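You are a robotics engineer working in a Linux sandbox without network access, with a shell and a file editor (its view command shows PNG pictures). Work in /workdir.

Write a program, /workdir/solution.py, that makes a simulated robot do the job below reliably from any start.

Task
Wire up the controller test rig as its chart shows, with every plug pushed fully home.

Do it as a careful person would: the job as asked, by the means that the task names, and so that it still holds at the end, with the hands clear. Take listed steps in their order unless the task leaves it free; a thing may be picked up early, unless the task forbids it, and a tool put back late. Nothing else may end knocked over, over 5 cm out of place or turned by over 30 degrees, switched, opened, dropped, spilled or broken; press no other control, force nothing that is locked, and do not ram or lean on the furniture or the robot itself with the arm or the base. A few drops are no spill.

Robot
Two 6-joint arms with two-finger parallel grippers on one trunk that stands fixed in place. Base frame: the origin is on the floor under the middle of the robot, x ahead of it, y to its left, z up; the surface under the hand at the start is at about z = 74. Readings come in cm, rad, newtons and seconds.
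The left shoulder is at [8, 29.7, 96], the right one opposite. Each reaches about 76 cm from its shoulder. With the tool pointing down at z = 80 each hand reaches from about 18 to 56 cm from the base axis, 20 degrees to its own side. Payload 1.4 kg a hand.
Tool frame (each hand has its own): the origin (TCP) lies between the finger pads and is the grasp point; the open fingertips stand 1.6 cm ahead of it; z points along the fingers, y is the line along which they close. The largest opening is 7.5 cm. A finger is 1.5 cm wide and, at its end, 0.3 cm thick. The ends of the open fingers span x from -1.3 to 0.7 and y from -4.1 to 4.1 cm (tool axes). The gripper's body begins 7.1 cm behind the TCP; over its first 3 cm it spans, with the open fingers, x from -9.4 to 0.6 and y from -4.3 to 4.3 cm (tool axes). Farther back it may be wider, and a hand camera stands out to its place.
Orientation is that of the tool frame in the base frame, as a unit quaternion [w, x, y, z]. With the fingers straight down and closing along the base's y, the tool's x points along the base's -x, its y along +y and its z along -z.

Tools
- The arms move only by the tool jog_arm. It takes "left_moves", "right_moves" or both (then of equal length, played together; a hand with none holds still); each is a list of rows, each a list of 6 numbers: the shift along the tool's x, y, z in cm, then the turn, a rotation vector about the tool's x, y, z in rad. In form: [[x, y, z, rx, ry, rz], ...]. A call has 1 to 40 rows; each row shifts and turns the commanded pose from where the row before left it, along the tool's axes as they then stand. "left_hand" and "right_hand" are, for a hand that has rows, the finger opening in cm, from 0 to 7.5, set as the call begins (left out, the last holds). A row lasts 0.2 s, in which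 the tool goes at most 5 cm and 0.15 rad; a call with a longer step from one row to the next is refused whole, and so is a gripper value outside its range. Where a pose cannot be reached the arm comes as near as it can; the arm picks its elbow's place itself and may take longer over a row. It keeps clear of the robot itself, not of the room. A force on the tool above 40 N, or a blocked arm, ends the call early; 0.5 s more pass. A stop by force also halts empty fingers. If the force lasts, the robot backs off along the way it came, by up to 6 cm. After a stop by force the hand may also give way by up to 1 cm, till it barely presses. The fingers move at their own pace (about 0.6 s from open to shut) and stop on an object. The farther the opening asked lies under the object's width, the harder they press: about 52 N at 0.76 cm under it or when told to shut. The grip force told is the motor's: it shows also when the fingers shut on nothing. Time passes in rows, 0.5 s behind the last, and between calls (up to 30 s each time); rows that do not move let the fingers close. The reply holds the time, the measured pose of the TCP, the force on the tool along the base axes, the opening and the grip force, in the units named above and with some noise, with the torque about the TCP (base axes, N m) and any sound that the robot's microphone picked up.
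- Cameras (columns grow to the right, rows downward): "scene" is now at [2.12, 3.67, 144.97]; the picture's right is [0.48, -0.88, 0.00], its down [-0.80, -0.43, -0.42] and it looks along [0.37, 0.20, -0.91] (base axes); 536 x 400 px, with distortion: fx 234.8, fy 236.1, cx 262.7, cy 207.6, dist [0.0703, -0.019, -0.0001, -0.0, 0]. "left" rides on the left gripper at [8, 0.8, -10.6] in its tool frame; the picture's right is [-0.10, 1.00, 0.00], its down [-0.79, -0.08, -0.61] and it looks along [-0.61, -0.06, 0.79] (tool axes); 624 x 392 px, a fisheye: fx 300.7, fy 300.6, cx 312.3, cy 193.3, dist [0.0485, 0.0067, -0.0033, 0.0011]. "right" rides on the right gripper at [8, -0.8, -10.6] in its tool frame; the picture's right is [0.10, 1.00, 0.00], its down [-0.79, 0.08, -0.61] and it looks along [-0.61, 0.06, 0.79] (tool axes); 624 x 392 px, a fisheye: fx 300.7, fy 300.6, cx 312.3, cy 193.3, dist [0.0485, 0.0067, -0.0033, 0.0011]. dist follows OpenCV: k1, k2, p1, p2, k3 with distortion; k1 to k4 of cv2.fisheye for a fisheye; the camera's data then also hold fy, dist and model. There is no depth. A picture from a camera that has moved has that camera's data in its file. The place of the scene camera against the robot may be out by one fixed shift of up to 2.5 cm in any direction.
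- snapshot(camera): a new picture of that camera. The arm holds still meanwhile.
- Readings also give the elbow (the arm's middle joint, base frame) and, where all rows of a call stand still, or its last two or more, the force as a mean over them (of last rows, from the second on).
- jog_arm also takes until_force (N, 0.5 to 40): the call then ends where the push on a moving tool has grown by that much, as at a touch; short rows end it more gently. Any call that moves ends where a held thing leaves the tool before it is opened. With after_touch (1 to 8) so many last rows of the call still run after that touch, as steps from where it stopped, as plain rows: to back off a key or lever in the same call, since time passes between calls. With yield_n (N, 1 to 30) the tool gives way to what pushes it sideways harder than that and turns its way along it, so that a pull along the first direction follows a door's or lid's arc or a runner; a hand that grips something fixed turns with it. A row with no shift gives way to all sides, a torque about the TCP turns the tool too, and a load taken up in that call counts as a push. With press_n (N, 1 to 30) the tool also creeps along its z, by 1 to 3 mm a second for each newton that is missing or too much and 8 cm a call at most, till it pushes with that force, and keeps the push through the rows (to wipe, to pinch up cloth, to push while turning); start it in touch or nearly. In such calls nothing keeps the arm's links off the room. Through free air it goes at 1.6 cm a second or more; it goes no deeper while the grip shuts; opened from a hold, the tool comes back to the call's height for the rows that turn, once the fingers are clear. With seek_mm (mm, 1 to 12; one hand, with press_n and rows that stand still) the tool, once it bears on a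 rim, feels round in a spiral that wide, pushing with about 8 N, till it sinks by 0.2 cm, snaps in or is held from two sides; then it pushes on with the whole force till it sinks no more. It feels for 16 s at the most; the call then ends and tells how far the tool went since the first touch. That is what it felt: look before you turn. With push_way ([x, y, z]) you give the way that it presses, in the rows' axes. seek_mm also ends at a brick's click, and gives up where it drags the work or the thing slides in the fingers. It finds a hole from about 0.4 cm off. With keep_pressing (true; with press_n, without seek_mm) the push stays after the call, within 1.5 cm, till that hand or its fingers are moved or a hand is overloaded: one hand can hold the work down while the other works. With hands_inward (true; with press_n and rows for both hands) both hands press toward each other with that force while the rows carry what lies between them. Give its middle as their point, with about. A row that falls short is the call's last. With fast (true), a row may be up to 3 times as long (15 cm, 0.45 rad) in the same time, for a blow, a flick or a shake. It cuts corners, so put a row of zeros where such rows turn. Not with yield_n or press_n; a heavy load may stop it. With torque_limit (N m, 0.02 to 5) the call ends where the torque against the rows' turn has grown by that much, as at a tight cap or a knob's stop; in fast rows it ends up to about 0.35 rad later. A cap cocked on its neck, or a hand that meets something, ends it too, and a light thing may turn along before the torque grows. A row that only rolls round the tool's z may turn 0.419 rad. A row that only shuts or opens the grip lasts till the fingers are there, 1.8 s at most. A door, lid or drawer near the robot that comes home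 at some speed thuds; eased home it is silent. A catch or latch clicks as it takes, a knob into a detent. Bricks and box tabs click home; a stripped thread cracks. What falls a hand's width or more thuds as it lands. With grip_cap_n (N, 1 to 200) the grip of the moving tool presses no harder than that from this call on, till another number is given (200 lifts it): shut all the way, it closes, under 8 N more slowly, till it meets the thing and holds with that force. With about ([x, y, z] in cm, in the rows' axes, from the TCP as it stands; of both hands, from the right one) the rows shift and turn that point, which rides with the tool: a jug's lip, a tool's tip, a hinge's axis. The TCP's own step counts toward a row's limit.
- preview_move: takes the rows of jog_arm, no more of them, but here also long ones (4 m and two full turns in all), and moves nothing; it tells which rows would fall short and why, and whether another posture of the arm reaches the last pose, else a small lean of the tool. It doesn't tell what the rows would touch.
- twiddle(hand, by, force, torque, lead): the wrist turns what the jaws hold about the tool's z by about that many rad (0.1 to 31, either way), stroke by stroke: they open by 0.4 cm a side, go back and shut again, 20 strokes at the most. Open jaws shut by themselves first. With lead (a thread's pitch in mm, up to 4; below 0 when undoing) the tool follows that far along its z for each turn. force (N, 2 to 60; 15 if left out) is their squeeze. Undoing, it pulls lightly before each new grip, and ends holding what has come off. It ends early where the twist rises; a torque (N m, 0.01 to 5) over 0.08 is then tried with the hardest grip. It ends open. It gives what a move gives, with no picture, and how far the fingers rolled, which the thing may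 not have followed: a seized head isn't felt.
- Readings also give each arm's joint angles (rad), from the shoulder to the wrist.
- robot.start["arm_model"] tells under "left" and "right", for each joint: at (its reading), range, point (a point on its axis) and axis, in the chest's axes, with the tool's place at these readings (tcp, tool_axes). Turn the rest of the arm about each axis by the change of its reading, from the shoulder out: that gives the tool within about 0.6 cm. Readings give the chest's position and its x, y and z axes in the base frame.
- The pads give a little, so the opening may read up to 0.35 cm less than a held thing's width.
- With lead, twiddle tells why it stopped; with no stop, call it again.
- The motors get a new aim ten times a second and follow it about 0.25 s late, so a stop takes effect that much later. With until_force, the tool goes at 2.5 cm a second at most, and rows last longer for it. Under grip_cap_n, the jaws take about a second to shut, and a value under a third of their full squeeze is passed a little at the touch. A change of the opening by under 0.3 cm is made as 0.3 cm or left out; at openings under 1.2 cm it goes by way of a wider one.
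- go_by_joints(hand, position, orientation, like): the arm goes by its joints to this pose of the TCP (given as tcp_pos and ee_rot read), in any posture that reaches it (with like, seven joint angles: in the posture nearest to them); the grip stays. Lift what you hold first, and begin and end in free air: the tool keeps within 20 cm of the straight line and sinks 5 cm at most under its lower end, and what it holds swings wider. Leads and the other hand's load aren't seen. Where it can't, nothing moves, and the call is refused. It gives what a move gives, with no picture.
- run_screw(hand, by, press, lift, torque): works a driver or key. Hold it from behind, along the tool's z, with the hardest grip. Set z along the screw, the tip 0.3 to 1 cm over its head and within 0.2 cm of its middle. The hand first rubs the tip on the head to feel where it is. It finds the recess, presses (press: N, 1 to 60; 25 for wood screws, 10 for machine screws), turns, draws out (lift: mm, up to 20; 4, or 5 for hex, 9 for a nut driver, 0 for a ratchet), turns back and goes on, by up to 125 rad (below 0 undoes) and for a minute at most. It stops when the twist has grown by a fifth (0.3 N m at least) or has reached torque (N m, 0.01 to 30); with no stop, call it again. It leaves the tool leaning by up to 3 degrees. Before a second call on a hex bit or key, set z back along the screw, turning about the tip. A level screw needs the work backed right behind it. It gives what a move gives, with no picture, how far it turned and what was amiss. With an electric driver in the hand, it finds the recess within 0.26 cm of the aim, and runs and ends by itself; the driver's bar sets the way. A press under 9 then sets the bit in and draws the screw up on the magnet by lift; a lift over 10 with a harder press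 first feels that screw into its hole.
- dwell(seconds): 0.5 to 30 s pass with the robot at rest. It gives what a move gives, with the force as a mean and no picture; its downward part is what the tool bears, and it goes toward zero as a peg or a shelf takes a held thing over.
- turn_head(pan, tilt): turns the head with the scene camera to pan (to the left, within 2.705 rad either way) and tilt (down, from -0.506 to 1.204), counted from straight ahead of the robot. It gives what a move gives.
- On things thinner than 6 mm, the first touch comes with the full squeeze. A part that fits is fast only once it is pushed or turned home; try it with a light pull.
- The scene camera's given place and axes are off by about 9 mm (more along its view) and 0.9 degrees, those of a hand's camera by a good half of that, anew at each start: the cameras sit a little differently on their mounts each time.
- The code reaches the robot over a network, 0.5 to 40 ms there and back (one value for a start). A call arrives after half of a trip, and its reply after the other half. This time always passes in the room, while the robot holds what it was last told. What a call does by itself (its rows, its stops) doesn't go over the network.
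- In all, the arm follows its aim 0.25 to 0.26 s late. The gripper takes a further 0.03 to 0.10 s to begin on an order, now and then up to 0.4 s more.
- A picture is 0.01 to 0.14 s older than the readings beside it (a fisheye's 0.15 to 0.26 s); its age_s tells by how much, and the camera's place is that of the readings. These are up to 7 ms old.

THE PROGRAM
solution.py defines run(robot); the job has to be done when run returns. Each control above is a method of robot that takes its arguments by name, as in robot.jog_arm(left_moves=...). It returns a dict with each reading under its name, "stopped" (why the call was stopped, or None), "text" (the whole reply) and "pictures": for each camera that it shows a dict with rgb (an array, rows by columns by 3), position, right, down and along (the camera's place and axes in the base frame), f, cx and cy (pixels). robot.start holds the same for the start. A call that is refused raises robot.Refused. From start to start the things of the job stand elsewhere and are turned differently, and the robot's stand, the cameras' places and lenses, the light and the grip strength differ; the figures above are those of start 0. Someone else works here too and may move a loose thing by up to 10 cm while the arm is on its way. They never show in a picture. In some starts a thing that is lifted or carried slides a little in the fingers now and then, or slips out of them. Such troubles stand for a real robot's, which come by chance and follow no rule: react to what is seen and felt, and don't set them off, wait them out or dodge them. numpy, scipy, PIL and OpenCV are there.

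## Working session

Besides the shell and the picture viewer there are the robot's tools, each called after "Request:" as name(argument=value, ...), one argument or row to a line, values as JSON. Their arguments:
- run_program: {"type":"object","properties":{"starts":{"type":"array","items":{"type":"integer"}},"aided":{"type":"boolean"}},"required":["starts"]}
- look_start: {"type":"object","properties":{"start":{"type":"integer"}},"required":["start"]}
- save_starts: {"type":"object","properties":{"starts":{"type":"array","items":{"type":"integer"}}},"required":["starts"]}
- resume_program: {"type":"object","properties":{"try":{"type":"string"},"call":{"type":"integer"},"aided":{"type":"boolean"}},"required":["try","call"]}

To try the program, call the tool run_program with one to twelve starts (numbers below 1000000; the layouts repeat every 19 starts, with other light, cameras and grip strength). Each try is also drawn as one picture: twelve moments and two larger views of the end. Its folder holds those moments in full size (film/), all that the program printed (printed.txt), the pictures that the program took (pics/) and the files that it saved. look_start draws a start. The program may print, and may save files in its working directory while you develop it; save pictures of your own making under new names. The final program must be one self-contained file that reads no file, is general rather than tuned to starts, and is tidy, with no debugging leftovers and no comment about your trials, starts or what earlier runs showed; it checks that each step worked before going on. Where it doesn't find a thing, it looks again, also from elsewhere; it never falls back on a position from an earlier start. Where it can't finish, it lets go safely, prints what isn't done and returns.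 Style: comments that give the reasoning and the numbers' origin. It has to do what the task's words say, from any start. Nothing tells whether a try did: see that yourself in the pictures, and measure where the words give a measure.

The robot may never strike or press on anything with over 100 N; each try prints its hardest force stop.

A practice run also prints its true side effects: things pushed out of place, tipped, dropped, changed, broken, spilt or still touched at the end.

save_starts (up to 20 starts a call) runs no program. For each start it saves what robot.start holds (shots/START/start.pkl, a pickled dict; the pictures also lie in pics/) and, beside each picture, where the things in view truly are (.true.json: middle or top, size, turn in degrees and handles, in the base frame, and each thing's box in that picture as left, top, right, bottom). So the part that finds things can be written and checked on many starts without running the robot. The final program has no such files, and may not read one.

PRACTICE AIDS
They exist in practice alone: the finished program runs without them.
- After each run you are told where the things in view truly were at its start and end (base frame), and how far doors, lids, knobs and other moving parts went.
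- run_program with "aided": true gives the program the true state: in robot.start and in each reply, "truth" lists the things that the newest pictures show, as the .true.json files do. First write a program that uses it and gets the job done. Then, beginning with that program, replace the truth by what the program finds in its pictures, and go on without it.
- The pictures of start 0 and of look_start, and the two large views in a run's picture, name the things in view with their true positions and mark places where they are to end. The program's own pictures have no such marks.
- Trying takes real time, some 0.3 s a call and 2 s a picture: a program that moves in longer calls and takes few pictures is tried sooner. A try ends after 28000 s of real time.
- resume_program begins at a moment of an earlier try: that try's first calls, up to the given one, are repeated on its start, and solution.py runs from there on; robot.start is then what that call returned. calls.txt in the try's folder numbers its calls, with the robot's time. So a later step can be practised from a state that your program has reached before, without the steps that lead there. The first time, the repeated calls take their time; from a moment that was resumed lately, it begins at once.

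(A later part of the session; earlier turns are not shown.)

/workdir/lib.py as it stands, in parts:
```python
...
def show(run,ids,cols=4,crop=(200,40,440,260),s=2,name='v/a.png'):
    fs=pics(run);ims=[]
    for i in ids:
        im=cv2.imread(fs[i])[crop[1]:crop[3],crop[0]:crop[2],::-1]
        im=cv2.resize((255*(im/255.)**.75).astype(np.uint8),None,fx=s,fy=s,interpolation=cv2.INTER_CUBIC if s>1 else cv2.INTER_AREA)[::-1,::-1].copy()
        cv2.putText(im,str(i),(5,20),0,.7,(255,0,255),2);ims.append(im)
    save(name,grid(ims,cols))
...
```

```bash
cd /workdir; W=170 ./brief.sh 027 "CHOSEN|MISS|jog|TROUBLE|SHORT|pull|order"; cat src/p2_shape.py src/p2b_chart.py
```

```text
== 027_start28
37 l #10 order HEADSET:0.0+0.0+10.7 AUDIO:11.2+0.0+11.7 DATA:2.6+0.0+13.5g PAD 2:0.0+0.0+9.6 POWER:0.0+0.0+9.6 12 V:3.5+0.0+14.4 VIDEO:3.8+0.0+5.8 IN:0.0+0.0+17.3
37 l #10 CHOSEN barrel 12 V cost 9.2 room 2.08 False shed 0.0 22 1.9 0 False [-11.    -6.56  32.66]
78 l #21 order HEADSET:0.0+0.0+5.3 AUDIO:11.2+0.0+6.4 DATA:2.5+0.0+8.0g PAD 2:0.0+0.0+4.5 POWER:3.8+0.0+14.9 12 V:3.4+0.0+14.3 VIDEO:0.3+0.0+5.3 IN:0.0+0.0+4.3
80 r #21 CHOSEN video IN cost 4.3 room 3.00 False shed 0.0 40 1.9 0 False 
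151 l #40 order HEADSET:0.0+0.0+5.5 AUDIO:11.2+0.0+6.4 DATA:2.6+0.0+8.3g PAD 2:0.0+0.0+4.7 POWER:3.9+0.0+14.9 12 V:3.6+0.0+14.4 VIDEO:0.0+0.0+4.4
151 l #40 CHOSEN video VIDEO cost 4.4 room 3.00 False shed 0.0 40 1.9 0 False 
227 l #61 order HEADSET:0.0+0.0+5.5 AUDIO:11.2+0.0+6.4 DATA:2.6+0.0+8.3g PAD 2:0.0+0.0+4.7 POWER:3.5+0.0+14.2 12 V:0.0+0.0+4.4
227 l #61 CHOSEN barrel 12 V cost 4.6 room 2.22 False shed 0.0 40 2.2 0 False 
298 l #80 order HEADSET:0.0+0.0+5.4 AUDIO:11.2+0.0+6.4 DATA:2.6+0.0+8.6g PAD 2:0.6+0.0+5.1 POWER:0.0+0.0+4.4b
298 l #80 CHOSEN barrel POWER cost 4.4 room 2.80 False shed 0.0 40 1.9 0 False 
366 l #98 order HEADSET:0.0+0.0+4.9y AUDIO:11.3+0.0+5.8 DATA:2.3+0.0+7.6g PAD 2:0.0+0.0+4.1
366 l #98 CHOSEN wide PAD 2 cost 4.1 room 3.00 False shed 0.0 40 1.9 0 False 
438 l #118 order HEADSET:0.0+1.5+4.6y AUDIO:6.7+1.1+3.3 DATA:0.1+0.0+6.1g
438 l #118 CHOSEN audio HEADSET cost 4.6 room 3.00 False shed 0.0 40 1.9 0 False 
509 l #138 order AUDIO:6.3+3.2+0.3 DATA:0.0+1.1+9.0g
509 l #138 CHOSEN audio AUDIO cost 6.7 room 2.57 False shed 0.0 40 1.9 0 False 
595 l #161 order DATA:0.0+10.5+0.0g
595 l #161 CHOSEN audio AUDIO cost 20.1 room 3.00 False shed 0.0 32 1.9 0 False [-11.   18.8  22.2]
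619 l #168 pull 4 1.5230391250335111  [ 6.1 -0.2  0. ]
621 l #169 pull 8 1.5151231215740062  [ 9.6 -1.9  0.2]
623 l #170 pull 12 1.2552706295130551  [10.2 -1.8  0.8]
625 l #170 jog 6 None  pop [-2.1  0.1  0.2] [ 0.04 -0.08  0.01] [-9.24 10.15 -0.53] [0.19 0.43 2.23 0.17 1.62 0.1 ]
625 l #171 pull 16 -6.155818492678756 pop [-2.1  0.1  0.2]
650 l #178 order AUDIO:6.8+5.9+0.0 DATA:0.8+10.0+2.6yg
650 l #178 CHOSEN audio AUDIO cost 6.8 room 3.00 False shed 0.0 40 1.9 0 False 
714 l #196 order DATA:0.0+10.8+0.0g
714 l #196 CHOSEN audio AUDIO cost 23.4 room 3.00 False shed 0.0 32 1.9 0 False [-11.   18.8  22.2]
738 l #202 pull 4 1.5659138964540151  [ 6.2 -1.1  0.8]
740 l #203 pull 8 1.4980456032975509  [11.3 -1.  -0.2]
742 l #203 jog 6 None  pop [ 0.3 -0.1  0.8] [ 0.06 -0.07 -0.02] [-7.36  9.94 -0.03] [0.18 0.42 2.22 0.11 1.62 0.1 ]
742 l #204 pull 12 -3.540580056700896 pop [ 0.3 -0.1  0.8]
767 l #211 order AUDIO:6.1+7.7+0.0 DATA:0.8+10.0+2.2yg
767 l #211 CHOSEN audio AUDIO cost 6.3 room 3.00 False shed 0.0 40 1.6 0 False 
841 l #231 order DATA:0.0+12.2+0.0g
841 l #231 CHOSEN audio AUDIO cost 27.8 room 3.00 False shed 0.0 32 1.9 0 False [-11.   18.8  22.2]
864 l #237 pull 4 1.5818311714897932  [ 4.9 -0.9 -0.1]
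866 l #238 pull 8 1.360032164862003  [7.9 0.4 0.2]
868 l #239 pull 12 1.2350005039444572  [10.1 -0.5  1.5]
870 l #239 jog 6 None  pop [-1.   1.4  0.2] [ 0.02 -0.03  0.  ] [-9.35 10.13 -0.38] [0.19 0.43 2.23 0.18 1.62 0.1 ]
870 l #240 pull 16 -6.23006967752953 pop [-1.   1.4  0.2]
897 l #247 order AUDIO:7.9+9.1+0.0 DATA:1.2+10.0+2.8g
897 l #247 CHOSEN audio AUDIO cost 16.3 room 0.32 False shed 0.0 36 1.6 0 False 
993 l #273 order DATA:0.0+13.0+0.0g
993 l #273 CHOSEN slim DATA cost 31.5 room -1.35 True shed 3.5 32 1.9 0 False [-5.   14.49 24.35]
1021 l #278 TROUBLE the fingers did not shut on the plug alone
1038 l #282 order DATA:0.0+14.0+0.0g
1038 l #282 CHOSEN audio AUDIO cost 32.6 room 3.00 False shed 0.0 32 1.9 0 False [-11.   18.8  22.2]
1062 l #289 pull 4 1.3724724681852227  [ 4.9 -0.2 -0.3]
1064 l #290 pull 8 1.2631484428694746  [8.2 0.3 0.4]
1066 l #291 pull 12 0.7452512972918399  [ 5.  -1.1  6.6]
1068 l #291 jog 5 None  pop [ 1.9 -0.2  0.5] [ 0.04 -0.01 -0.04] [-5.59  9.23  1.02] [ 0.2   0.36  2.32 -0.09  1.64  0.11]
1092 l #298 order AUDIO:7.6+9.5+0.0 DATA:1.0+10.0+1.7yg
1092 l #298 CHOSEN slim DATA cost 17.6 room -0.06 False shed 0.0 40 1.9 0 False 
1153 l #315 SHORT -0.12028460724017853
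1175 l #321 SHORT -0.13681514557299967
1193 l #326 SHORT -0.12678274903178666
1232 l #336 order AUDIO:0.0+2.8+0.0
1232 l #336 CHOSEN audio AUDIO cost 2.8 room 0.64 False shed 0.0 32 1.9 0 False 
1327 l #362 order 
== 027_start47
37 l #10 order HEADSET:0.0+0.0+10.6 AUDIO:11.2+0.0+11.7 DATA:2.5+0.0+13.4g PAD 2:0.0+0.0+9.6 POWER:0.0+0.0+9.6 12 V:3.4+0.0+14.3 VIDEO:3.9+0.0+5.8 IN:0.0+0.0+17.2
37 l #10 CHOSEN barrel 12 V cost 9.1 room 2.11 False shed 0.0 22 1.9 0 False [-11.    -6.56  32.31]
78 l #21 order HEADSET:0.0+0.0+5.6 AUDIO:11.2+0.0+6.4 DATA:2.7+0.0+8.4g PAD 2:0.0+0.0+4.7 POWER:3.0+0.0+16.4 12 V:3.4+0.0+14.5 VIDEO:0.5+0.0+5.8 IN:0.0+0.0+4.5
80 r #21 CHOSEN video IN cost 4.5 room 3.00 False shed 0.0 40 1.9 0 False 
149 l #39 order HEADSET:0.0+0.0+5.4 AUDIO:11.2+0.0+6.4 DATA:2.6+0.0+8.1g PAD 2:0.0+0.0+4.5 POWER:2.9+0.0+16.4 12 V:3.5+0.0+14.3 VIDEO:0.0+0.0+4.3
149 l #39 CHOSEN video VIDEO cost 4.3 room 3.00 False shed 0.0 40 1.9 0 False 
221 l #59 order HEADSET:0.0+0.0+5.4 AUDIO:11.2+0.0+6.4 DATA:2.5+0.0+8.2g PAD 2:0.0+0.0+4.6 POWER:3.1+0.0+14.3 12 V:0.0+0.0+4.3
221 l #59 CHOSEN barrel 12 V cost 4.5 room 2.19 False shed 0.0 40 2.2 0 False 
296 l #79 order HEADSET:0.0+0.0+5.4 AUDIO:11.2+0.0+6.4 DATA:2.5+0.0+8.4g PAD 2:0.1+0.0+4.5 POWER:0.0+0.0+4.4b
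296 l #79 CHOSEN barrel POWER cost 4.4 room 3.00 False shed 0.0 40 1.9 0 False 
376 l #101 order HEADSET:0.0+0.1+4.9y AUDIO:11.2+0.0+5.9 DATA:2.3+0.0+7.7g PAD 2:0.0+0.0+4.1
376 l #101 CHOSEN wide PAD 2 cost 4.1 room 3.00 False shed 0.0 40 1.9 0 False 
439 l #119 order HEADSET:0.0+1.5+5.1 AUDIO:6.7+1.0+3.2 DATA:0.1+0.0+6.5g
439 l #119 CHOSEN audio HEADSET cost 5.1 room 3.00 False shed 0.0 40 1.9 0 False 
503 l #136 order AUDIO:7.9+2.3+0.0 DATA:0.3+5.0+9.7g
503 l #136 CHOSEN audio AUDIO cost 7.9 room 3.00 False shed 0.0 40 1.9 0 False 
574 l #155 order DATA:0.0+10.8+0.0g
574 l #155 CHOSEN slim DATA cost 20.2 room -0.45 False shed 0.0 22 0.7 0 False [-5.   16.98 36.41]
626 l #169 order DATA:0.0+0.0+0.0y
626 l #169 CHOSEN slim DATA cost 0.0 room 3.00 False shed 0.0 40 1.9 0 False 
698 l #188 order 
== 027_start66
38 l #10 order HEADSET:0.0+0.0+10.5 AUDIO:11.2+0.0+11.7 DATA:2.5+0.0+13.3g PAD 2:0.0+0.0+9.5 POWER:0.0+0.0+9.5 12 V:3.4+0.0+14.3 VIDEO:3.7+0.0+5.8 IN:0.0+0.0+17.2
38 l #10 CHOSEN barrel 12 V cost 9.1 room 2.08 False shed 0.0 22 1.9 0 False [-11.    -6.56  32.73]
78 l #21 order HEADSET:0.0+0.0+5.3 AUDIO:11.2+0.0+6.5 DATA:2.5+0.0+8.1g PAD 2:0.0+0.0+4.6 POWER:2.1+0.0+17.5 12 V:3.4+0.0+14.3 VIDEO:0.8+0.0+6.3 IN:0.0+0.0+4.3
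80 r #21 CHOSEN video IN cost 4.3 room 3.00 False shed 0.0 40 1.9 0 False 
144 l #38 order HEADSET:0.0+0.0+5.2 AUDIO:11.2+0.0+6.4 DATA:2.5+0.0+7.9g PAD 2:0.0+0.0+4.5 POWER:2.1+0.0+17.5 12 V:3.6+0.0+14.2 VIDEO:0.0+0.0+4.2
144 l #38 CHOSEN video VIDEO cost 4.2 room 3.00 False shed 0.0 40 1.9 0 False 
212 l #56 order HEADSET:0.0+0.0+5.4 AUDIO:11.2+0.0+6.7 DATA:2.5+0.0+8.2g PAD 2:0.0+0.0+4.7 POWER:2.0+0.0+14.3 12 V:0.0+0.2+4.3
212 l #56 CHOSEN barrel 12 V cost 4.5 room 2.02 False shed 0.0 40 2.2 0 False 
280 l #74 order HEADSET:0.0+0.0+5.4 AUDIO:11.2+0.0+6.4 DATA:2.6+0.0+8.6g PAD 2:0.6+0.0+5.1 POWER:0.0+0.0+4.4b
280 l #74 CHOSEN barrel POWER cost 4.4 room 2.80 False shed 0.0 40 1.9 0 False 
351 l #93 order HEADSET:0.0+0.2+5.1y AUDIO:11.3+0.0+5.9 DATA:2.5+0.0+8.0g PAD 2:0.0+0.0+4.3
351 l #93 CHOSEN wide PAD 2 cost 4.3 room 3.00 False shed 0.0 40 1.9 0 False 
417 l #112 order HEADSET:0.0+1.5+4.7 AUDIO:6.5+1.0+4.0 DATA:0.1+0.0+6.2yg
417 l #112 CHOSEN audio HEADSET cost 4.7 room 3.00 False shed 0.0 40 1.9 0 False 
492 l #131 order AUDIO:6.9+2.9+0.0 DATA:0.1+2.3+9.7g
492 l #131 CHOSEN audio AUDIO cost 6.9 room 2.67 False shed 0.0 40 1.9 0 False 
561 l #149 order DATA:0.0+10.0+0.0g
561 l #149 CHOSEN audio AUDIO cost 14.0 room 3.00 False shed 0.0 32 1.9 0 False [ -5.    11.6  -10.86]
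585 l #155 pull 4 1.529517184933025  [ 6.6 -1.3  0.5]
587 l #156 pull 8 1.3333688791073115  [ 7.6 -0.1 -0.9]
589 l #157 pull 12 1.233791598693493  [10.   0.1  2.3]
591 l #157 jog 6 None  pop [1.  0.3 0.4] [ 0.04 -0.07 -0.01] [-8.99 10.06 -0.51] [0.2  0.43 2.23 0.15 1.63 0.11]
591 l #158 pull 16 -5.906952672621754 pop [1.  0.3 0.4]
617 l #165 order AUDIO:16.4+5.5+10.0 DATA:0.8+10.0+0.0g
617 l #165 CHOSEN slim DATA cost 12.0 room 0.45 False shed 0.0 8 0.7 0 False [-5.   18.07 41.35]
644 l #173 jog 11 None stopped in row 3 (left hand): passed its limit at 44 N  None [-8.6 -1.2 16.3] [ 0.46 -1.49  0.09] [-5.31 17.57  1.84] [-0.1   0.57  1.9   0.52  1.6
651 l #175 order AUDIO:2.5+4.0+0.0 DATA:2.7+0.0+4.0y
651 l #175 CHOSEN audio AUDIO cost 2.5 room 3.00 False shed 0.0 40 1.9 0 False 
714 l #192 order DATA:0.0+0.0+0.0y
714 l #192 CHOSEN slim DATA cost 0.0 room 3.00 False shed 0.0 40 1.9 0 False 
790 l #213 order 


# ---------------------------------------------------------------- outlines

def section(x, width, height, radius):
    """Points round a rounded rectangle that stands across the x axis."""
    quarter = np.arange(24) // 6
    angle = (quarter + np.arange(24) % 6 / 5) * np.pi / 2
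    y = np.where(quarter % 3 == 0, 1, -1) * (width / 2 - radius) + radius * np.cos(angle)
    z = np.where(quarter < 2, 1, -1) * (height / 2 - radius) + radius * np.sin(angle)
    return np.stack([np.full(24, x), y, z], axis=1)


def cone(x0, radius0, x1, radius1):
    return np.vstack([section(x, 2 * r, 2 * r, r) for x, r in ((x0, radius0), (x1, radius1))])


class Kind:
    """A kind of plug. Its frame: x along it, the origin on the shoulder behind the metal tip."""

    def __init__(self, colour, width, height, length, tip, relief=1.02):
        self.colour, self.width, self.height, self.length, self.tip = colour, width, height, length, tip
        radius = width / 2 if width == height else .23
        body = np.vstack([section(x, width, height, radius) for x in (0, -length)])
        end = -length - relief
        # Body and strain relief are measured; the cord hides the relief's end.
        self.parts = [body, cone(-length, .41, end, .27)]
        self.covers = [cone(end + .1, .3, end - 1, .3)]

    def fit(self, picture, prior, slack, reaches, solids=()):
        """Fit this plug's outline; only edges with none of its colour beyond them count."""
        ground = np.clip(1.25 - 4 * cv2.blur(picture.leads[self.colour], (2, 2)), 0, 1)
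        return fit_outline(picture, picture.tint(self.colour), ground,
                           (self.parts, self.covers, solids), prior, slack, reaches)


KINDS = {"audio": Kind("green", 1.05, 1.05, 2.7, 1.5, relief=1.22),
         "slim": Kind("yellow", 1.35, 1.0, 2.75, .7), "wide": Kind("yellow", 1.66, 1.11, 2.76, 1.0),
         "barrel": Kind("red", 1.17, 1.17, 2.7, 1.1), "video": Kind("blue", 2.07, 1.22, 2.76, 1.0)}


def outline(picture, where, parts, covers, solids=()):
    """Points along the silhouette of convex parts: on the thing, in the picture, and their normals.

    Points are left out where a cover lies before or behind them, or a solid before them.
    """
    hulls = []
    for vertices in parts + covers:
        uv = picture.pixels(place(where, vertices))
        order = cv2.convexHull(uv.astype(np.float32), returnPoints=False)[:, 0]
        along = np.roll(uv[order], -1, 0) - uv[order]
        length = np.linalg.norm(along, axis=1) + 1e-9
        hulls.append((vertices[order], uv[order], along[:, ::-1] * [1, -1] / length[:, None], length))
    found = []
    for k, (vertices, uv, normals, length) in enumerate(hulls[:len(parts)]):
        run = np.r_[0, np.cumsum(length)]
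        marks = np.arange(.5, run[-1], max(1.0, run[-1] / 120))
        edge = np.searchsorted(run, marks) - 1
        share = ((marks - run[edge]) / length[edge])[:, None]
        points = vertices[edge] * (1 - share) + np.roll(vertices, -1, 0)[edge] * share
        at = picture.pixels(place(where, points))
        free = picture.holds(at, 4)
        for _, corners, sides, _ in hulls[:k] + hulls[k + 1:]:
            free &= (((at + normals[edge])[:, None] - corners) * sides).sum(2).max(1) > 1.5
        rays = np.linspace(place(where, points), picture.pose[:3, 3], 80)[1:25]
        for solid in solids:
            faces = ConvexHull(solid).equations
            free &= (rays @ faces[:, :3].T + faces[:, 3]).max(2).min(0) > 0
        found.append((points[free], at[free], normals[edge][free]))
    return [np.concatenate(column) for column in zip(*found)]


def find_edges(field, ground, at, normals, reach):
    """How far along each normal the field drops most toward the ground, and by how much."""
    offsets = np.arange(-reach - 3, reach + 3.01, .25)
    uv = at[:, None] + normals[:, None] * offsets[:, None]
    profile, beyond = (map_coordinates(image, [uv[..., 1], uv[..., 0]], order=1, mode="nearest")
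                       for image in (field, ground))
    slope = -gaussian_filter1d(profile, 3.2, axis=1, order=1, mode="nearest")
    peaks = (slope[:, 12:-12] > slope[:, 11:-13]) & (slope[:, 12:-12] >= slope[:, 13:-11])
    drops = (profile[:, 3:-21] - profile[:, 21:-3]) * beyond[:, 24:] * peaks
    row, i = np.arange(len(at)), drops.argmax(1) + 12
    fine = np.clip(summit(slope[row, i - 1], slope[row, i], slope[row, i + 1]), -1, 1)
    return offsets[i] + .25 * fine, drops.max(1)


def fit_outline(picture, field, ground, shape, prior, slack, reaches):
    """Move a shape from prior till its silhouette lies on the edges of the field.

    slack says how far (cm, rad; in the shape's own axes) prior may be out: six
    numbers, or a matrix whose columns are such steps. Returns the pose and the
    share of the silhouette that has an edge within 0.8 px.
    """
    basis = np.diag(slack) if np.ndim(slack) == 1 else slack
    state, share = np.zeros(6), 0.0

    def moved(x):
        step = basis @ x
        return prior @ pose(step[:3], turn(step[3:]))

    for reach in reaches:
        points, at, normals = outline(picture, moved(state), *shape)
        if len(points) < 15:
            return prior, 0.0
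        offset, drop = find_edges(field, ground, at, normals, reach)
        good = drop > max(.09 * picture.level, .15 * np.percentile(drop, 80))
        if good.sum() < 10:
            return prior, 0.0

        def misses(x):
            return (((picture.pixels(place(moved(x), points)) - at) * normals).sum(1) - offset)[good]

        for _ in range(3):
            miss = misses(state)
            slopes = np.stack([(misses(state + 1e-3 * e) - miss) / 1e-3 for e in np.eye(6)], axis=1)
            # Neighbouring edge points share their errors, so each counts as if 1 px unsure.
            weight = 1 / (1 + (miss / (.08 * reach ** 2 + .25)) ** 2)
            normal = slopes.T @ (slopes * weight[:, None]) + np.eye(6)
            state = state - np.linalg.solve(normal, slopes.T @ (weight * miss) + state)
        share = (abs(misses(state)) < .8).sum() / len(points)
    return moved(state), share


# The corner of the fingertips that is lowest when the hand leans forward (tool frame).
CORNER = np.array([.55, 0, 1.6])


def finger_parts(opening):
    """The last 2.6 cm of both wedge-shaped fingers in the tool frame, and their roots."""
    def level(side, z, near, far, thick_near, thick_far):
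        return [(x, side * (opening / 2 + y), z)
                for x, y in ((near, 0), (far, 0), (near, thick_near), (far, thick_far))]

    tips = [level(s, 1.6, .55, -.58, .28, .28) + level(s, -1, .55, -2.66, .74, .6) for s in (1, -1)]
    roots = [level(s, -.9, .7, -2.66, .85, .7) + level(s, -4, .7, -6, 3, 3) for s in (1, -1)]
    return list(np.array(tips)), list(np.array(roots))


def find_mount(pictures, mount, opening):
    """Where the camera really sits on the hand, from the open fingertips in its pictures.

    The fingers stay put from picture to picture, so in the brightest of all they
    stand dark against a light ground. Returns the mount and how well it fits.
    """
    picture = copy.copy(pictures[0])
    picture.pose = mount
    dark = -np.max([p.rgb.max(2) for p in pictures], axis=0)
    fingers = finger_parts(opening)
    points, _, normals = outline(picture, pose(), *fingers)
    shifts = np.mgrid[-1.6:1.7:.16, -1.3:1.4:.16, -1.6:1.7:.32].reshape(3, -1).T
    at = picture.pixels(points[::3] + shifts[:, None])
    soft = cv2.GaussianBlur(dark, (0, 0), 1.5)
    inner, outer = (map_coordinates(soft, (at + side * normals[::3]).T[::-1], order=1, mode="nearest")
                    for side in (-3, 3))
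    start = shifts[np.clip(inner - outer, -60, 60).sum(0).argmax()]
    tool, share = fit_outline(picture, dark, np.ones_like(dark), fingers, pose(start),
                              [1, 1, 1, .005, .005, .005], (8, 5, 3, 2, 1.5))
    return inverse(tool) @ mount, share


# ---------------------------------------------------------------- plugs on the mat

TOP_RES = 8         # px per cm of the view from above
TOP_X, TOP_Y = np.meshgrid(-np.arange(34 * TOP_RES) / TOP_RES,
                           40 - np.arange(80 * TOP_RES) / TOP_RES, indexing="ij")
ABOVE = np.stack([TOP_X, TOP_Y, np.full(TOP_X.shape, MAT + .5)], axis=-1)


def plug_stencil(kind, yaw):
    """Weights that add up to 1 on a plug with its cord and clear mat around it."""
    ahead, left = -np.mgrid[-4 * TOP_RES:4 * TOP_RES + 1, -4 * TOP_RES:4 * TOP_RES + 1] / TOP_RES
    along = ahead * np.cos(yaw) + left * np.sin(yaw)
    across = abs(left * np.cos(yaw) - ahead * np.sin(yaw))
    body = (abs(along) < 1.3) & (across < kind.width / 2 - .05)
    cord = (along < -1.6) & (along > -3.2) & (across < .2)
    sides = (abs(along) < 1.3) & (abs(across - kind.width / 2 - .6) < .3)
    ahead = (abs(along - 2.4) < .6) & (across < kind.width / 2)
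    behind = (abs(along + 2.6) < .6) & (abs(across - .85) < .3)
    return sum(weight * area / area.sum() for weight, area in
               ((.8, body), (.2, cord), (-.35, sides), (-.25, ahead), (-.2, behind))).astype(np.float32)


def fit_lying(picture, kind, guess, reaches):
    """Fit a plug that lies on the mat; its height and tilt have little freedom."""
    prior = pose([*guess[:2, 3], MAT + kind.height / 2], heading(yaw_of(guess)))
    return kind.fit(picture, prior, [.7, .7, .02, .01, .015, .3], reaches)


def find_plugs(picture, colour):
    """The plugs of one colour on the mat, as (fit, name of kind, pose), best first."""
    shown = picture.sample(picture.leads[colour], ABOVE)
    names = [name for name, kind in KINDS.items() if kind.colour == colour]
    yaws = np.radians(np.arange(-180, 180, 12))
    scores = np.array([cv2.filter2D(shown, -1, plug_stencil(KINDS[names[0]], yaw),
                                    borderType=cv2.BORDER_CONSTANT) for yaw in yaws])
    best = scores.max(0)
    found = []
    for _ in range(5):
        v, u = np.unravel_index(best.argmax(), best.shape)
        if best[v, u] < .5:
            break
        middle, yaw = ABOVE[v, u], yaws[scores[:, v, u].argmax()]
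        best[np.linalg.norm(ABOVE - middle, axis=-1) < 1.6] = 0
        fits = []
        for name in names:
            for way in (yaw, yaw + np.pi):
                guess = pose(middle, heading(way)) @ pose([1.35, 0, 0])
                where, share = fit_lying(picture, KINDS[name], guess, (5, 3, 2, 1.5))
                # A stiff cord seldom lets a plug face away from the rig.
                fits.append((share - .1 * (way != yaw) - .15 * (where[0, 0] < -.3), name, where))
        found.append(max(fits, key=lambda fit: fit[0]))
    plugs = []
    for fit in sorted(found, key=lambda fit: -fit[0]):
        # A strain relief can pass for a small plug that faces backward, inside the real one.
        if fit[0] > .45 and all(axis_gap(fit[2], other[2]) > .8 for other in plugs):
            plugs.append(fit)
    return plugs


def axis_gap(first, second):
    """The least distance between two plugs' axes, from shoulder to strain relief."""
    axis = np.linspace([0, 0, 0], [-3.7, 0, 0], 12)
    return np.linalg.norm(place(first, axis)[:, None] - place(second, axis), axis=2).min()


def fit_plugged(picture, kind, socket):
    """Fit a plug that sits in a socket, at whatever depth it shows best."""
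    fits = [kind.fit(picture, pose([x, SOCKETS[socket][0], 0]), [.4, .06, .02, .01, .01, .04], (4, 3, 2, 1.5))
            for x in (0, -.5, -1)]
    return max(fits, key=lambda fit: fit[1])


def fit_near(picture, kind, where, slack, opening, reaches):
    """Fit a plug near or between the fingers, at the distance that a view from above gave.

    One camera can't tell a shift along its line of sight. A leant hand's camera grazes
    the mat, so 1 mm of error in its height would make 3 mm in distance; the plug's
    height is left free instead. slack is for: sideways, upward, roll, pitch, yaw.
    """
    rise = np.cross(place(inverse(where), picture.pose[:3, 3]), [0, 1, 0]) * [.3, 0, 1]
    basis = np.diag([0, *slack])
    basis[:3, 2] = slack[1] * rise / np.linalg.norm(rise)
    fingers = [place(picture.tool, part) for part in finger_parts(opening)[0]]
    return kind.fit(picture, where, basis, reaches, fingers)


# ---------------------------------------------------------------- the chart
# It hangs on the wall behind the rig. Each row has a line in a lead's colour between two
# dark boxes. The lower word in a box is printed like the label over the socket that it names.

# The kind of plug that each socket's mouth is shaped for.
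TAKES = {"HEADSET": "audio", "DATA": "slim", "AUDIO": "audio", "PAD 1": "wide", "PAD 2": "wide",
         "POWER": "barrel", "VIDEO": "video", "12 V": "barrel", "IN": "video"}
WALL_Y, WALL_Z = np.meshgrid(np.arange(35, -30, -.1), np.arange(48, 2, -.1))
BACK_WALL = np.stack([np.full_like(WALL_Y, 25), WALL_Y, WALL_Z], axis=-1)


def label(picture, socket):
    """The label over a socket as light ink on a dark ground, cut to its outline."""
    patch = picture.sample(picture.grey, PLANE[window((SOCKETS[socket][0], 1.82, 4.4, 1.3))])
    ink = abs(patch - np.median(patch[[0, -1]]))
    left, top, width, height = cv2.boundingRect(cv2.dilate((ink >= .45 * ink.max()).astype(np.uint8), np.ones((3, 5))))
    return ink[top:top + height, left:left + width]


def chart_row(picture, colour):
    """The boxes at both ends of the longest thin line of a colour, each at a range of sizes."""
    shown = (picture.sample(picture.leads[colour], BACK_WALL) > .5).astype(np.uint8)
    _, _, boxes, middles = cv2.connectedComponentsWithStats(shown)
    lines = [(width, *middle) for (_, _, width, height, _), middle in zip(boxes, middles)
             if width > max(60, 6 * height)]
    if not lines:
        return []
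    length, u, v = max(lines)
    grey = picture.sample(picture.grey, BACK_WALL)
    # In lengths of the line, a box is 0.8 wide and its lower word lies 0.07 under the line.
    patches = [cv2.getRectSubPix(grey, (length, length // 3), (u + side * .9 * length, v + .07 * length))
               for side in (-1, 1)]
    return [[cv2.resize(patch, None, fx=size / length, fy=size / length) for size in np.geomspace(92, 175, 40)]
            for patch in patches]


def likeness(box, ink):
    """How well a label shows in a box. Its worst quarter counts, since two may differ by one digit only."""
    part = ink.shape[1] // 4
    return max(np.min([cv2.matchTemplate(patch[:, k * part:(k - 3) * part or None], ink[:, k * part:(k + 1) * part],
                                         cv2.TM_CCOEFF_NORMED) for k in range(4)], axis=0).max() for patch in box)


def read_chart(chart, front):
    """The kind of plug for each socket that the chart names; None if a row can't be read beyond doubt.

    A lead can only join sockets that its two plugs fit. Where that leaves a choice, its row decides.
    """
    wiring = {}
    for colour in COLOURS:
        kinds = {name for name, kind in KINDS.items() if kind.colour == colour}
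        pairs = [pair for pair in itertools.combinations(TAKES, 2) if {TAKES[socket] for socket in pair} == kinds]
        if len(pairs) > 1:
            boxes = chart_row(chart, colour)
            if not boxes:
                return None
            scores = [max(likeness(left, label(front, a)) + likeness(right, label(front, b))
                          for left, right in (boxes, boxes[::-1])) for a, b in pairs]
            log(None, 'chart', colour, pairs, np.round(scores, 3))  #DBG
            # The right words correlate by about 0.9 each, and a wrong digit costs 0.15 to 0.3.
            second, best = np.argsort(scores)[-2:]
            if scores[best] < max(1.4, scores[second] + .08):
                return None
            pairs = [pairs[best]]
        wiring.update((socket, TAKES[socket]) for socket in pairs[0])
    return wiring
```

```bash
cd /workdir; cat tops.sh; ./tops.sh 027_start28 0 5 6 7 8 9 10 11 16
```

```text
#!/bin/bash
# tops.sh RUN i j k ... : selected top views, 3 per row
python - "$@" <<'PY'
import cv2,sys,numpy as np,glob
ims=[]
for a in sys.argv[1:]:
    if 'start' in a: top=cv2.imread(glob.glob('/workdir/runs/%s/tops.png'%a)[0]);continue
    i=int(a);ims.append(top[i//3*306:i//3*306+280,i%3*666:i%3*666+666].copy());cv2.putText(ims[-1],a,(3,275),0,.6,(0,255,255),1)
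ims+=[ims[0]*0]*(-len(ims)%3)
cv2.imwrite('/workdir/v/a.png',np.vstack([np.hstack(ims[i:i+3]) for i in range(0,len(ims),3)]))
PY
```

View /workdir/v/a.png

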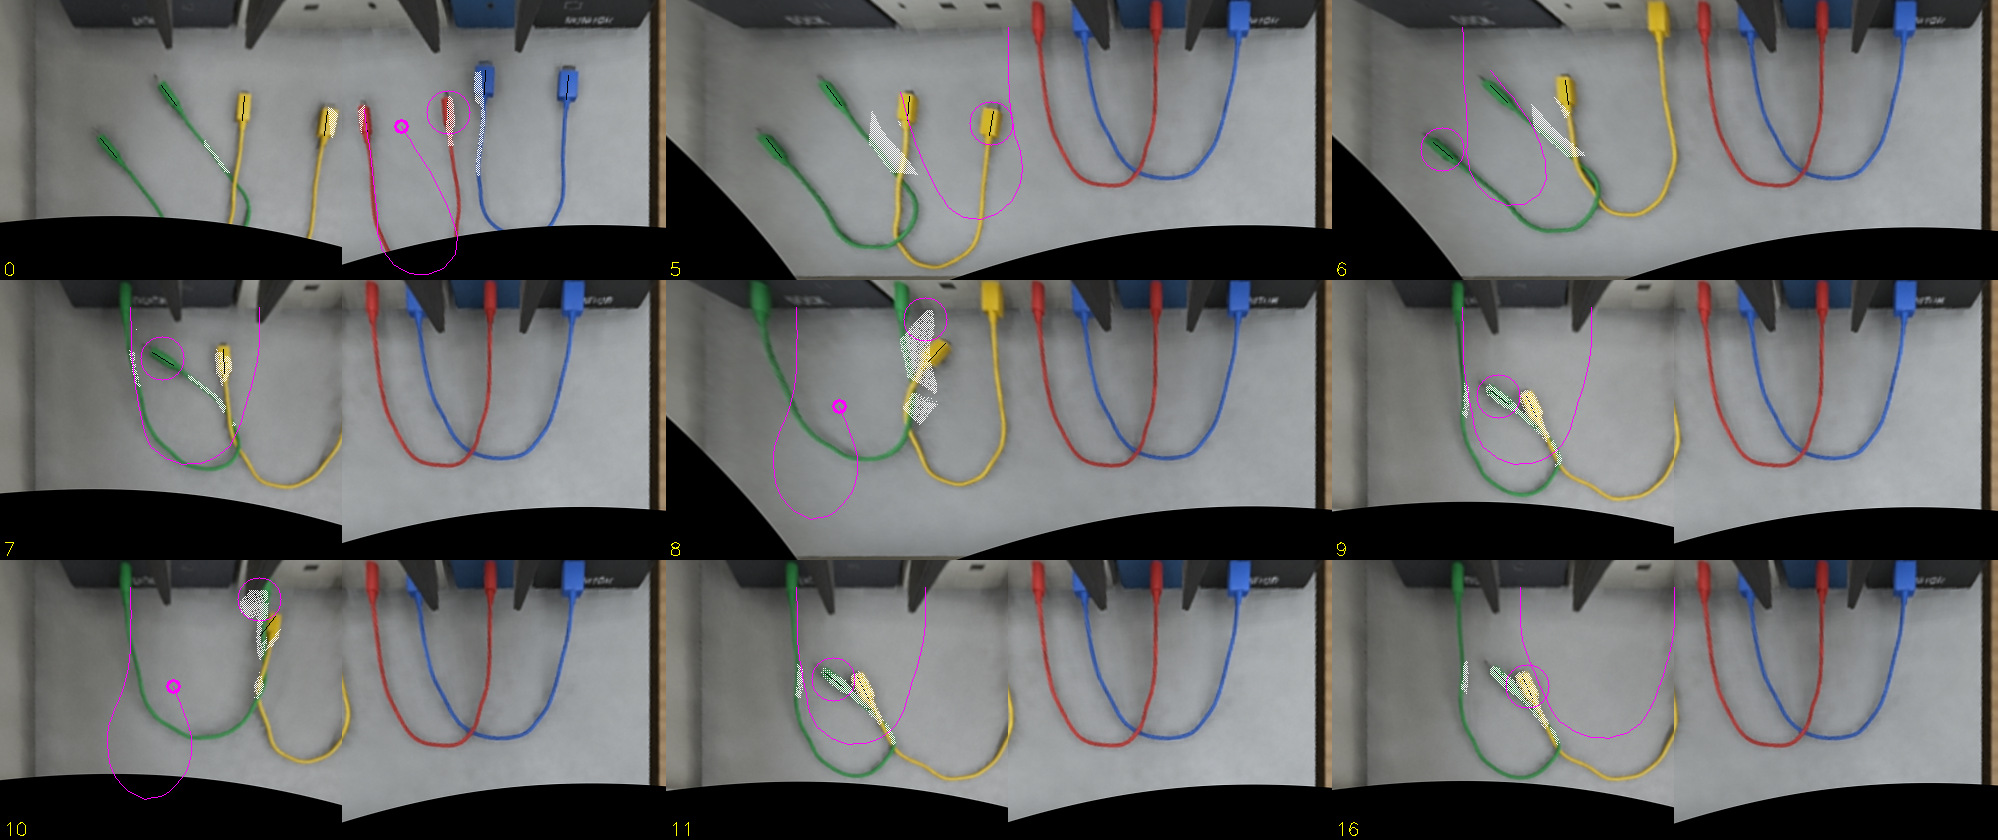

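```bash
cd /workdir; grep -A22 "617 l #165 CHOSEN" runs/027_start66/log.txt | cut -c1-220; python - <<'E'
from lib import *
show('027_start66',[170,171,172,173],2)
E
cat lib.py | head -30
```

```text
617 l #165 CHOSEN slim DATA cost 12.0 room 0.45 False shed 0.0 8 0.7 0 False [-5.   18.07 41.35]
626 l #166 confirm 11 0.87 [-0.18 -0.19  0.02  0.3   0.02  0.36]
626 l #166 refit 11 0.86 [-0.14 -0.21 -0.08  0.48  0.41  0.33]
630 l #167 refit 10 0.82 [-0.03  0.01 -0.07  0.85  1.37  0.03]
630 l #167 hover 1.7 [ 0.35  0.05 -0.11]
634 l #168 refit 9 0.88 [-0.04 -0.07 -0.02  0.56  0.75 -0.11]
634 l #168 hover 0.8 [ 0.   -0.03 -0.02]
635 l #169 refit 8 0.83 [ 0.03  0.29 -0.24  0.88  1.35  0.06]
635 l #169 down [-0.11 -0.11  0.17] [-0.2  1.   1.6]
637 l #169 gap 1.26 1.35
637 l #170 watch 8 0.7 sh [-7.84 10.41 -2.76] rot [  1.26   5.62 -24.59] c [-0.69 -0.01 -0.44]
637 l #170 held [-0.69 -0.01 -0.44]
639 l #171 watch 9 0.76 sh [-7.97 10.41 -0.37] rot [  1.54   7.14 -24.81] c [-0.68  0.   -0.44]
642 l #172 look 3 [-1.47 -0.81  0.39  0.18 -0.38 -0.13] [3.48 0.7 ]
643 l #173 look 3 [ 2.88 -0.8   6.87  0.15 -1.04  0.01] [3.48 0.7 ]
644 l #173 jog 11 None stopped in row 3 (left hand): the force on the tool passed its limit at 44 N (the readings are from after the stop); the commanded pose is now the measured one None [-8.6 -1.2 16.3] [ 0.46 -1.49  0
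651 l #174 look 12 [-3.13  3.61 -7.6  -0.14  0.97  0.39] [3.5 0.7]
651 l #175 SURVEY 0 [12, 15] slim(-5.2,18.3,+32) audio(-1.5,10.8,-9)
651 l #175 order AUDIO:2.5+4.0+0.0 DATA:2.7+0.0+4.0y
651 l #175 CHOSEN audio AUDIO cost 2.5 room 3.00 False shed 0.0 40 1.9 0 False 
662 l #176 confirm 17 1.0 [ 0.87 -1.31  0.1  -0.08 -0.19 -0.53]
662 l #176 refit 17 1.0 [-0.05 -1.13  0.7  -0.06 -0.13 -0.58]
665 l #177 refit 16 0.9 [-0.03  0.02 -0.29  0.04  0.17  0.19]
import pickle,json,time,glob,sys,os
for f in sorted(glob.glob('/workdir/src/p*.py')): exec(compile(open(f).read(),f,'exec'))
np.set_printoptions(precision=2,suppress=True,linewidth=170)
def loadpic(png):
    d=json.load(open(png[:-4]+'.json'));d['rgb']=cv2.imread(png)[...,::-1];return Picture(d)
def save(n,rgb): cv2.imwrite(n,np.ascontiguousarray(np.clip(rgb,0,255).astype(np.uint8)[...,::-1]))
def D(d): return np.r_[d[:3]*10,np.degrees(d[3:])]
def zoom(p,centre,pts=(),half=(50,40),s=5,gamma=.8):
    M=np.array([[-s,0,(centre[0]+half[0])*s],[0,-s,(centre[1]+half[1])*s]],float)
    im=cv2.warpAffine((255*(p.rgb/255.)**gamma).astype(np.uint8),M,(2*half[0]*s,2*half[1]*s),flags=cv2.INTER_CUBIC)
    for P,col in pts:
        for q in np.reshape(P,(-1,2)):
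            u=M@np.r_[q,1];cv2.circle(im,(int(u[0]*4),int(u[1]*4)),4,col,-1,cv2.LINE_AA,2)
    return im
def grid(ims,cols):
    ims=list(ims);ims+=[ims[0]*0]*(-len(ims)%cols)
    return np.vstack([np.hstack(ims[i:i+cols]) for i in range(0,len(ims),cols)])
def plot(series,w=640,h=160,title=''):
    im=np.full((h,w,3),255,np.uint8);lo=min(np.min(s) for s in series);hi=max(np.max(s) for s in series)+1e-9
    cols=[(0,0,220),(230,120,0),(0,150,0),(200,0,0)]
    y0=int(h-8-(0-lo)/(hi-lo)*(h-16));cv2.line(im,(0,y0),(w,y0),(200,200,200))
    for s,c in zip(series,cols):
        P=np.c_[45+np.arange(len(s))/max(len(s)-1,1)*(w-50),h-8-(np.array(s)-lo)/(hi-lo)*(h-16)].astype(np.int32)
        cv2.polylines(im,[P],False,c,1,cv2.LINE_AA)
        for p in P: cv2.circle(im,tuple(map(int,p)),1,c,-1)
    for t,y in ((f'{hi:.2f} {title}',12),(f'{lo:.2f}',h-4)): cv2.putText(im,t,(0,y),0,.4,(0,0,0))
    im[-1]=0;return im
def pics(run):
    d=glob.glob('/workdir/runs/%s*/pics/'%run)[0]
    fs=sorted((f for f in os.listdir(d) if f.endswith('png') and not f.startswith('000')),key=lambda f:int(f.split('_')[0]))
```

View /workdir/v/a.png

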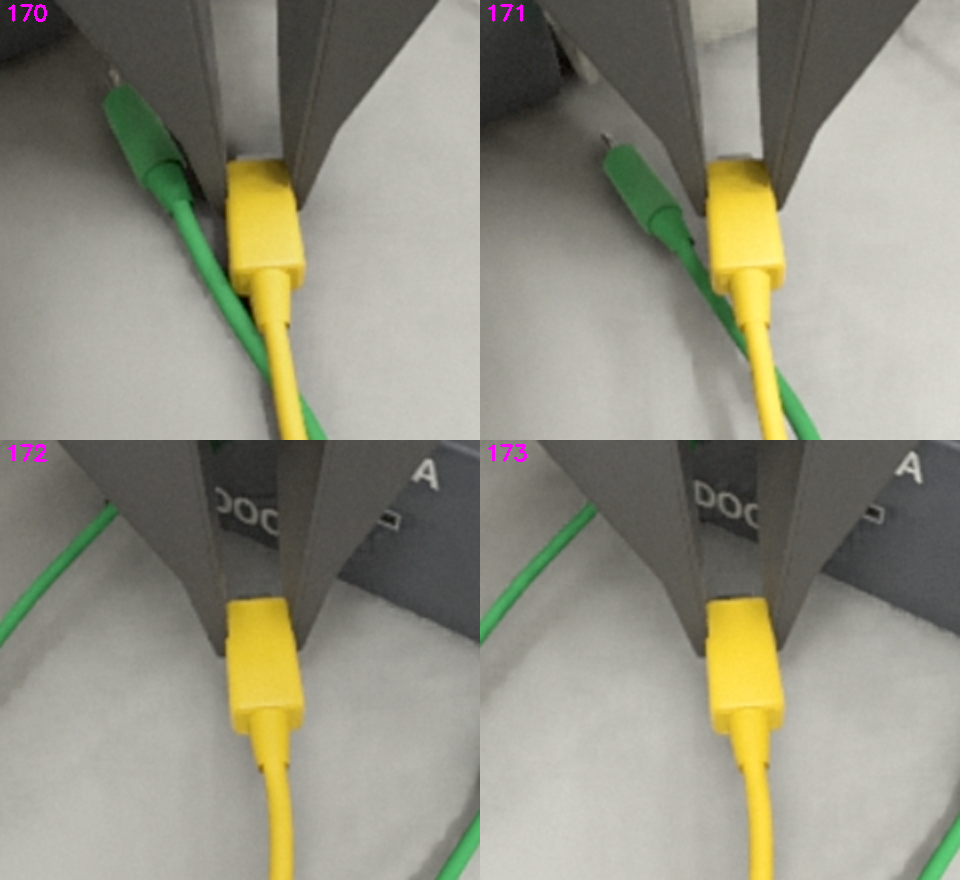

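```bash
cd /workdir; cat t12.py; sed -n 30,60p lib.py; cat ed.py; ls runs | tail -30
```

```text
from lib import *
def tops(run):
    f=open('runs/%s/tops.pkl'%run,'rb');T=[]
    try:
        while 1:T.append(pickle.load(f))
    except EOFError: return T
def plugs_of(run,i):
    t=tops(run)[i];fs=pics(run);ps=[];n=len(t['pics'])
    for k in (0,1):
        f=fs[t['n']-n+1+k];d=json.load(open(f[:-4]+'.json'));d['rgb']=cv2.imread(f)[...,::-1];p=Picture(d,t['mats'][k]);p.pose,p.tool,p.marks=t['pics'][k];ps.append(p)
    return [Plug(n,w,ps,s) for n,w,s in t['plugs']],ps,t
if __name__=='__main__':
  ims=[]
  for run,i in (('017_start1',0),('017_start1',6),('017_start1',10),('017_start2',0),('017_start2',9),('015_start5',8),('015_start0',5)):
    P,ps,t=plugs_of(run,i)
    for pl in P:
        c=cords_near(pl);g=Grip(40,1.9);g.measure(pl,c)
        X,Y=np.meshgrid(3-np.arange(180)/20,4-np.arange(160)/20,indexing='ij');F=pose([*pl.pose[:2,3],0],heading(yaw_of(pl.pose)))
        p=min(ps,key=lambda p:abs(p.pose[1,3]-pl.pose[1,3]))
        im=np.clip(p.sample(p.rgb,place(F,np.stack([X,Y,0*X+MAT+.6],-1)))*140/p.level,0,255).astype(np.uint8).copy()
        for x,y,z in c: im[min(179,int((3-x)*20+.5)),min(159,int((4-y)*20+.5))]=255 if z>MAT+1.3 else 0
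        cv2.putText(im,'%.1f %d %.1f'%(g.room,g.straddles,g.shed),(2,12),0,.45,(255,0,255),1);ims.append(im)
  save('v/a.png',grid(ims,10))
    fs=sorted((f for f in os.listdir(d) if f.endswith('png') and not f.startswith('000')),key=lambda f:int(f.split('_')[0]))
    return [None]+[d+f for f in fs]
def show(run,ids,cols=4,crop=(200,40,440,260),s=2,name='v/a.png'):
    fs=pics(run);ims=[]
    for i in ids:
        im=cv2.imread(fs[i])[crop[1]:crop[3],crop[0]:crop[2],::-1]
        im=cv2.resize((255*(im/255.)**.75).astype(np.uint8),None,fx=s,fy=s,interpolation=cv2.INTER_CUBIC if s>1 else cv2.INTER_AREA)[::-1,::-1].copy()
        cv2.putText(im,str(i),(5,20),0,.7,(255,0,255),2);ims.append(im)
    save(name,grid(ims,cols))
def log(*a): pass
def draw_top(*a): pass
class Ed:
    def __init__(self,f): self.f='/workdir/'+f;self.s=open(self.f).read()
    def sub(self,a,b):
        assert self.s.count(a)==1,(self.s.count(a),a)
        self.s=self.s.replace(a,b);return self
    def between(self,a,b,new):
        i=self.s.index(a);j=self.s.index(b,i) if b else len(self.s)
        self.s=self.s[:i]+new+self.s[j:];return self
    def save(self): open(self.f,'w').write(self.s)
021_start29
021_start30
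021_start35
022_start0
022_start4
023_start1
023_start12
023_start4
023_start7
024_start1
024_start12
024_start4
024_start7
025_start20
025_start21
025_start22
025_start23
025_start25
025_start27
026_start28
026_start31
026_start32
026_start33
026_start34
026_start36
026_start37
026_start44
027_start28
027_start47
027_start66
```

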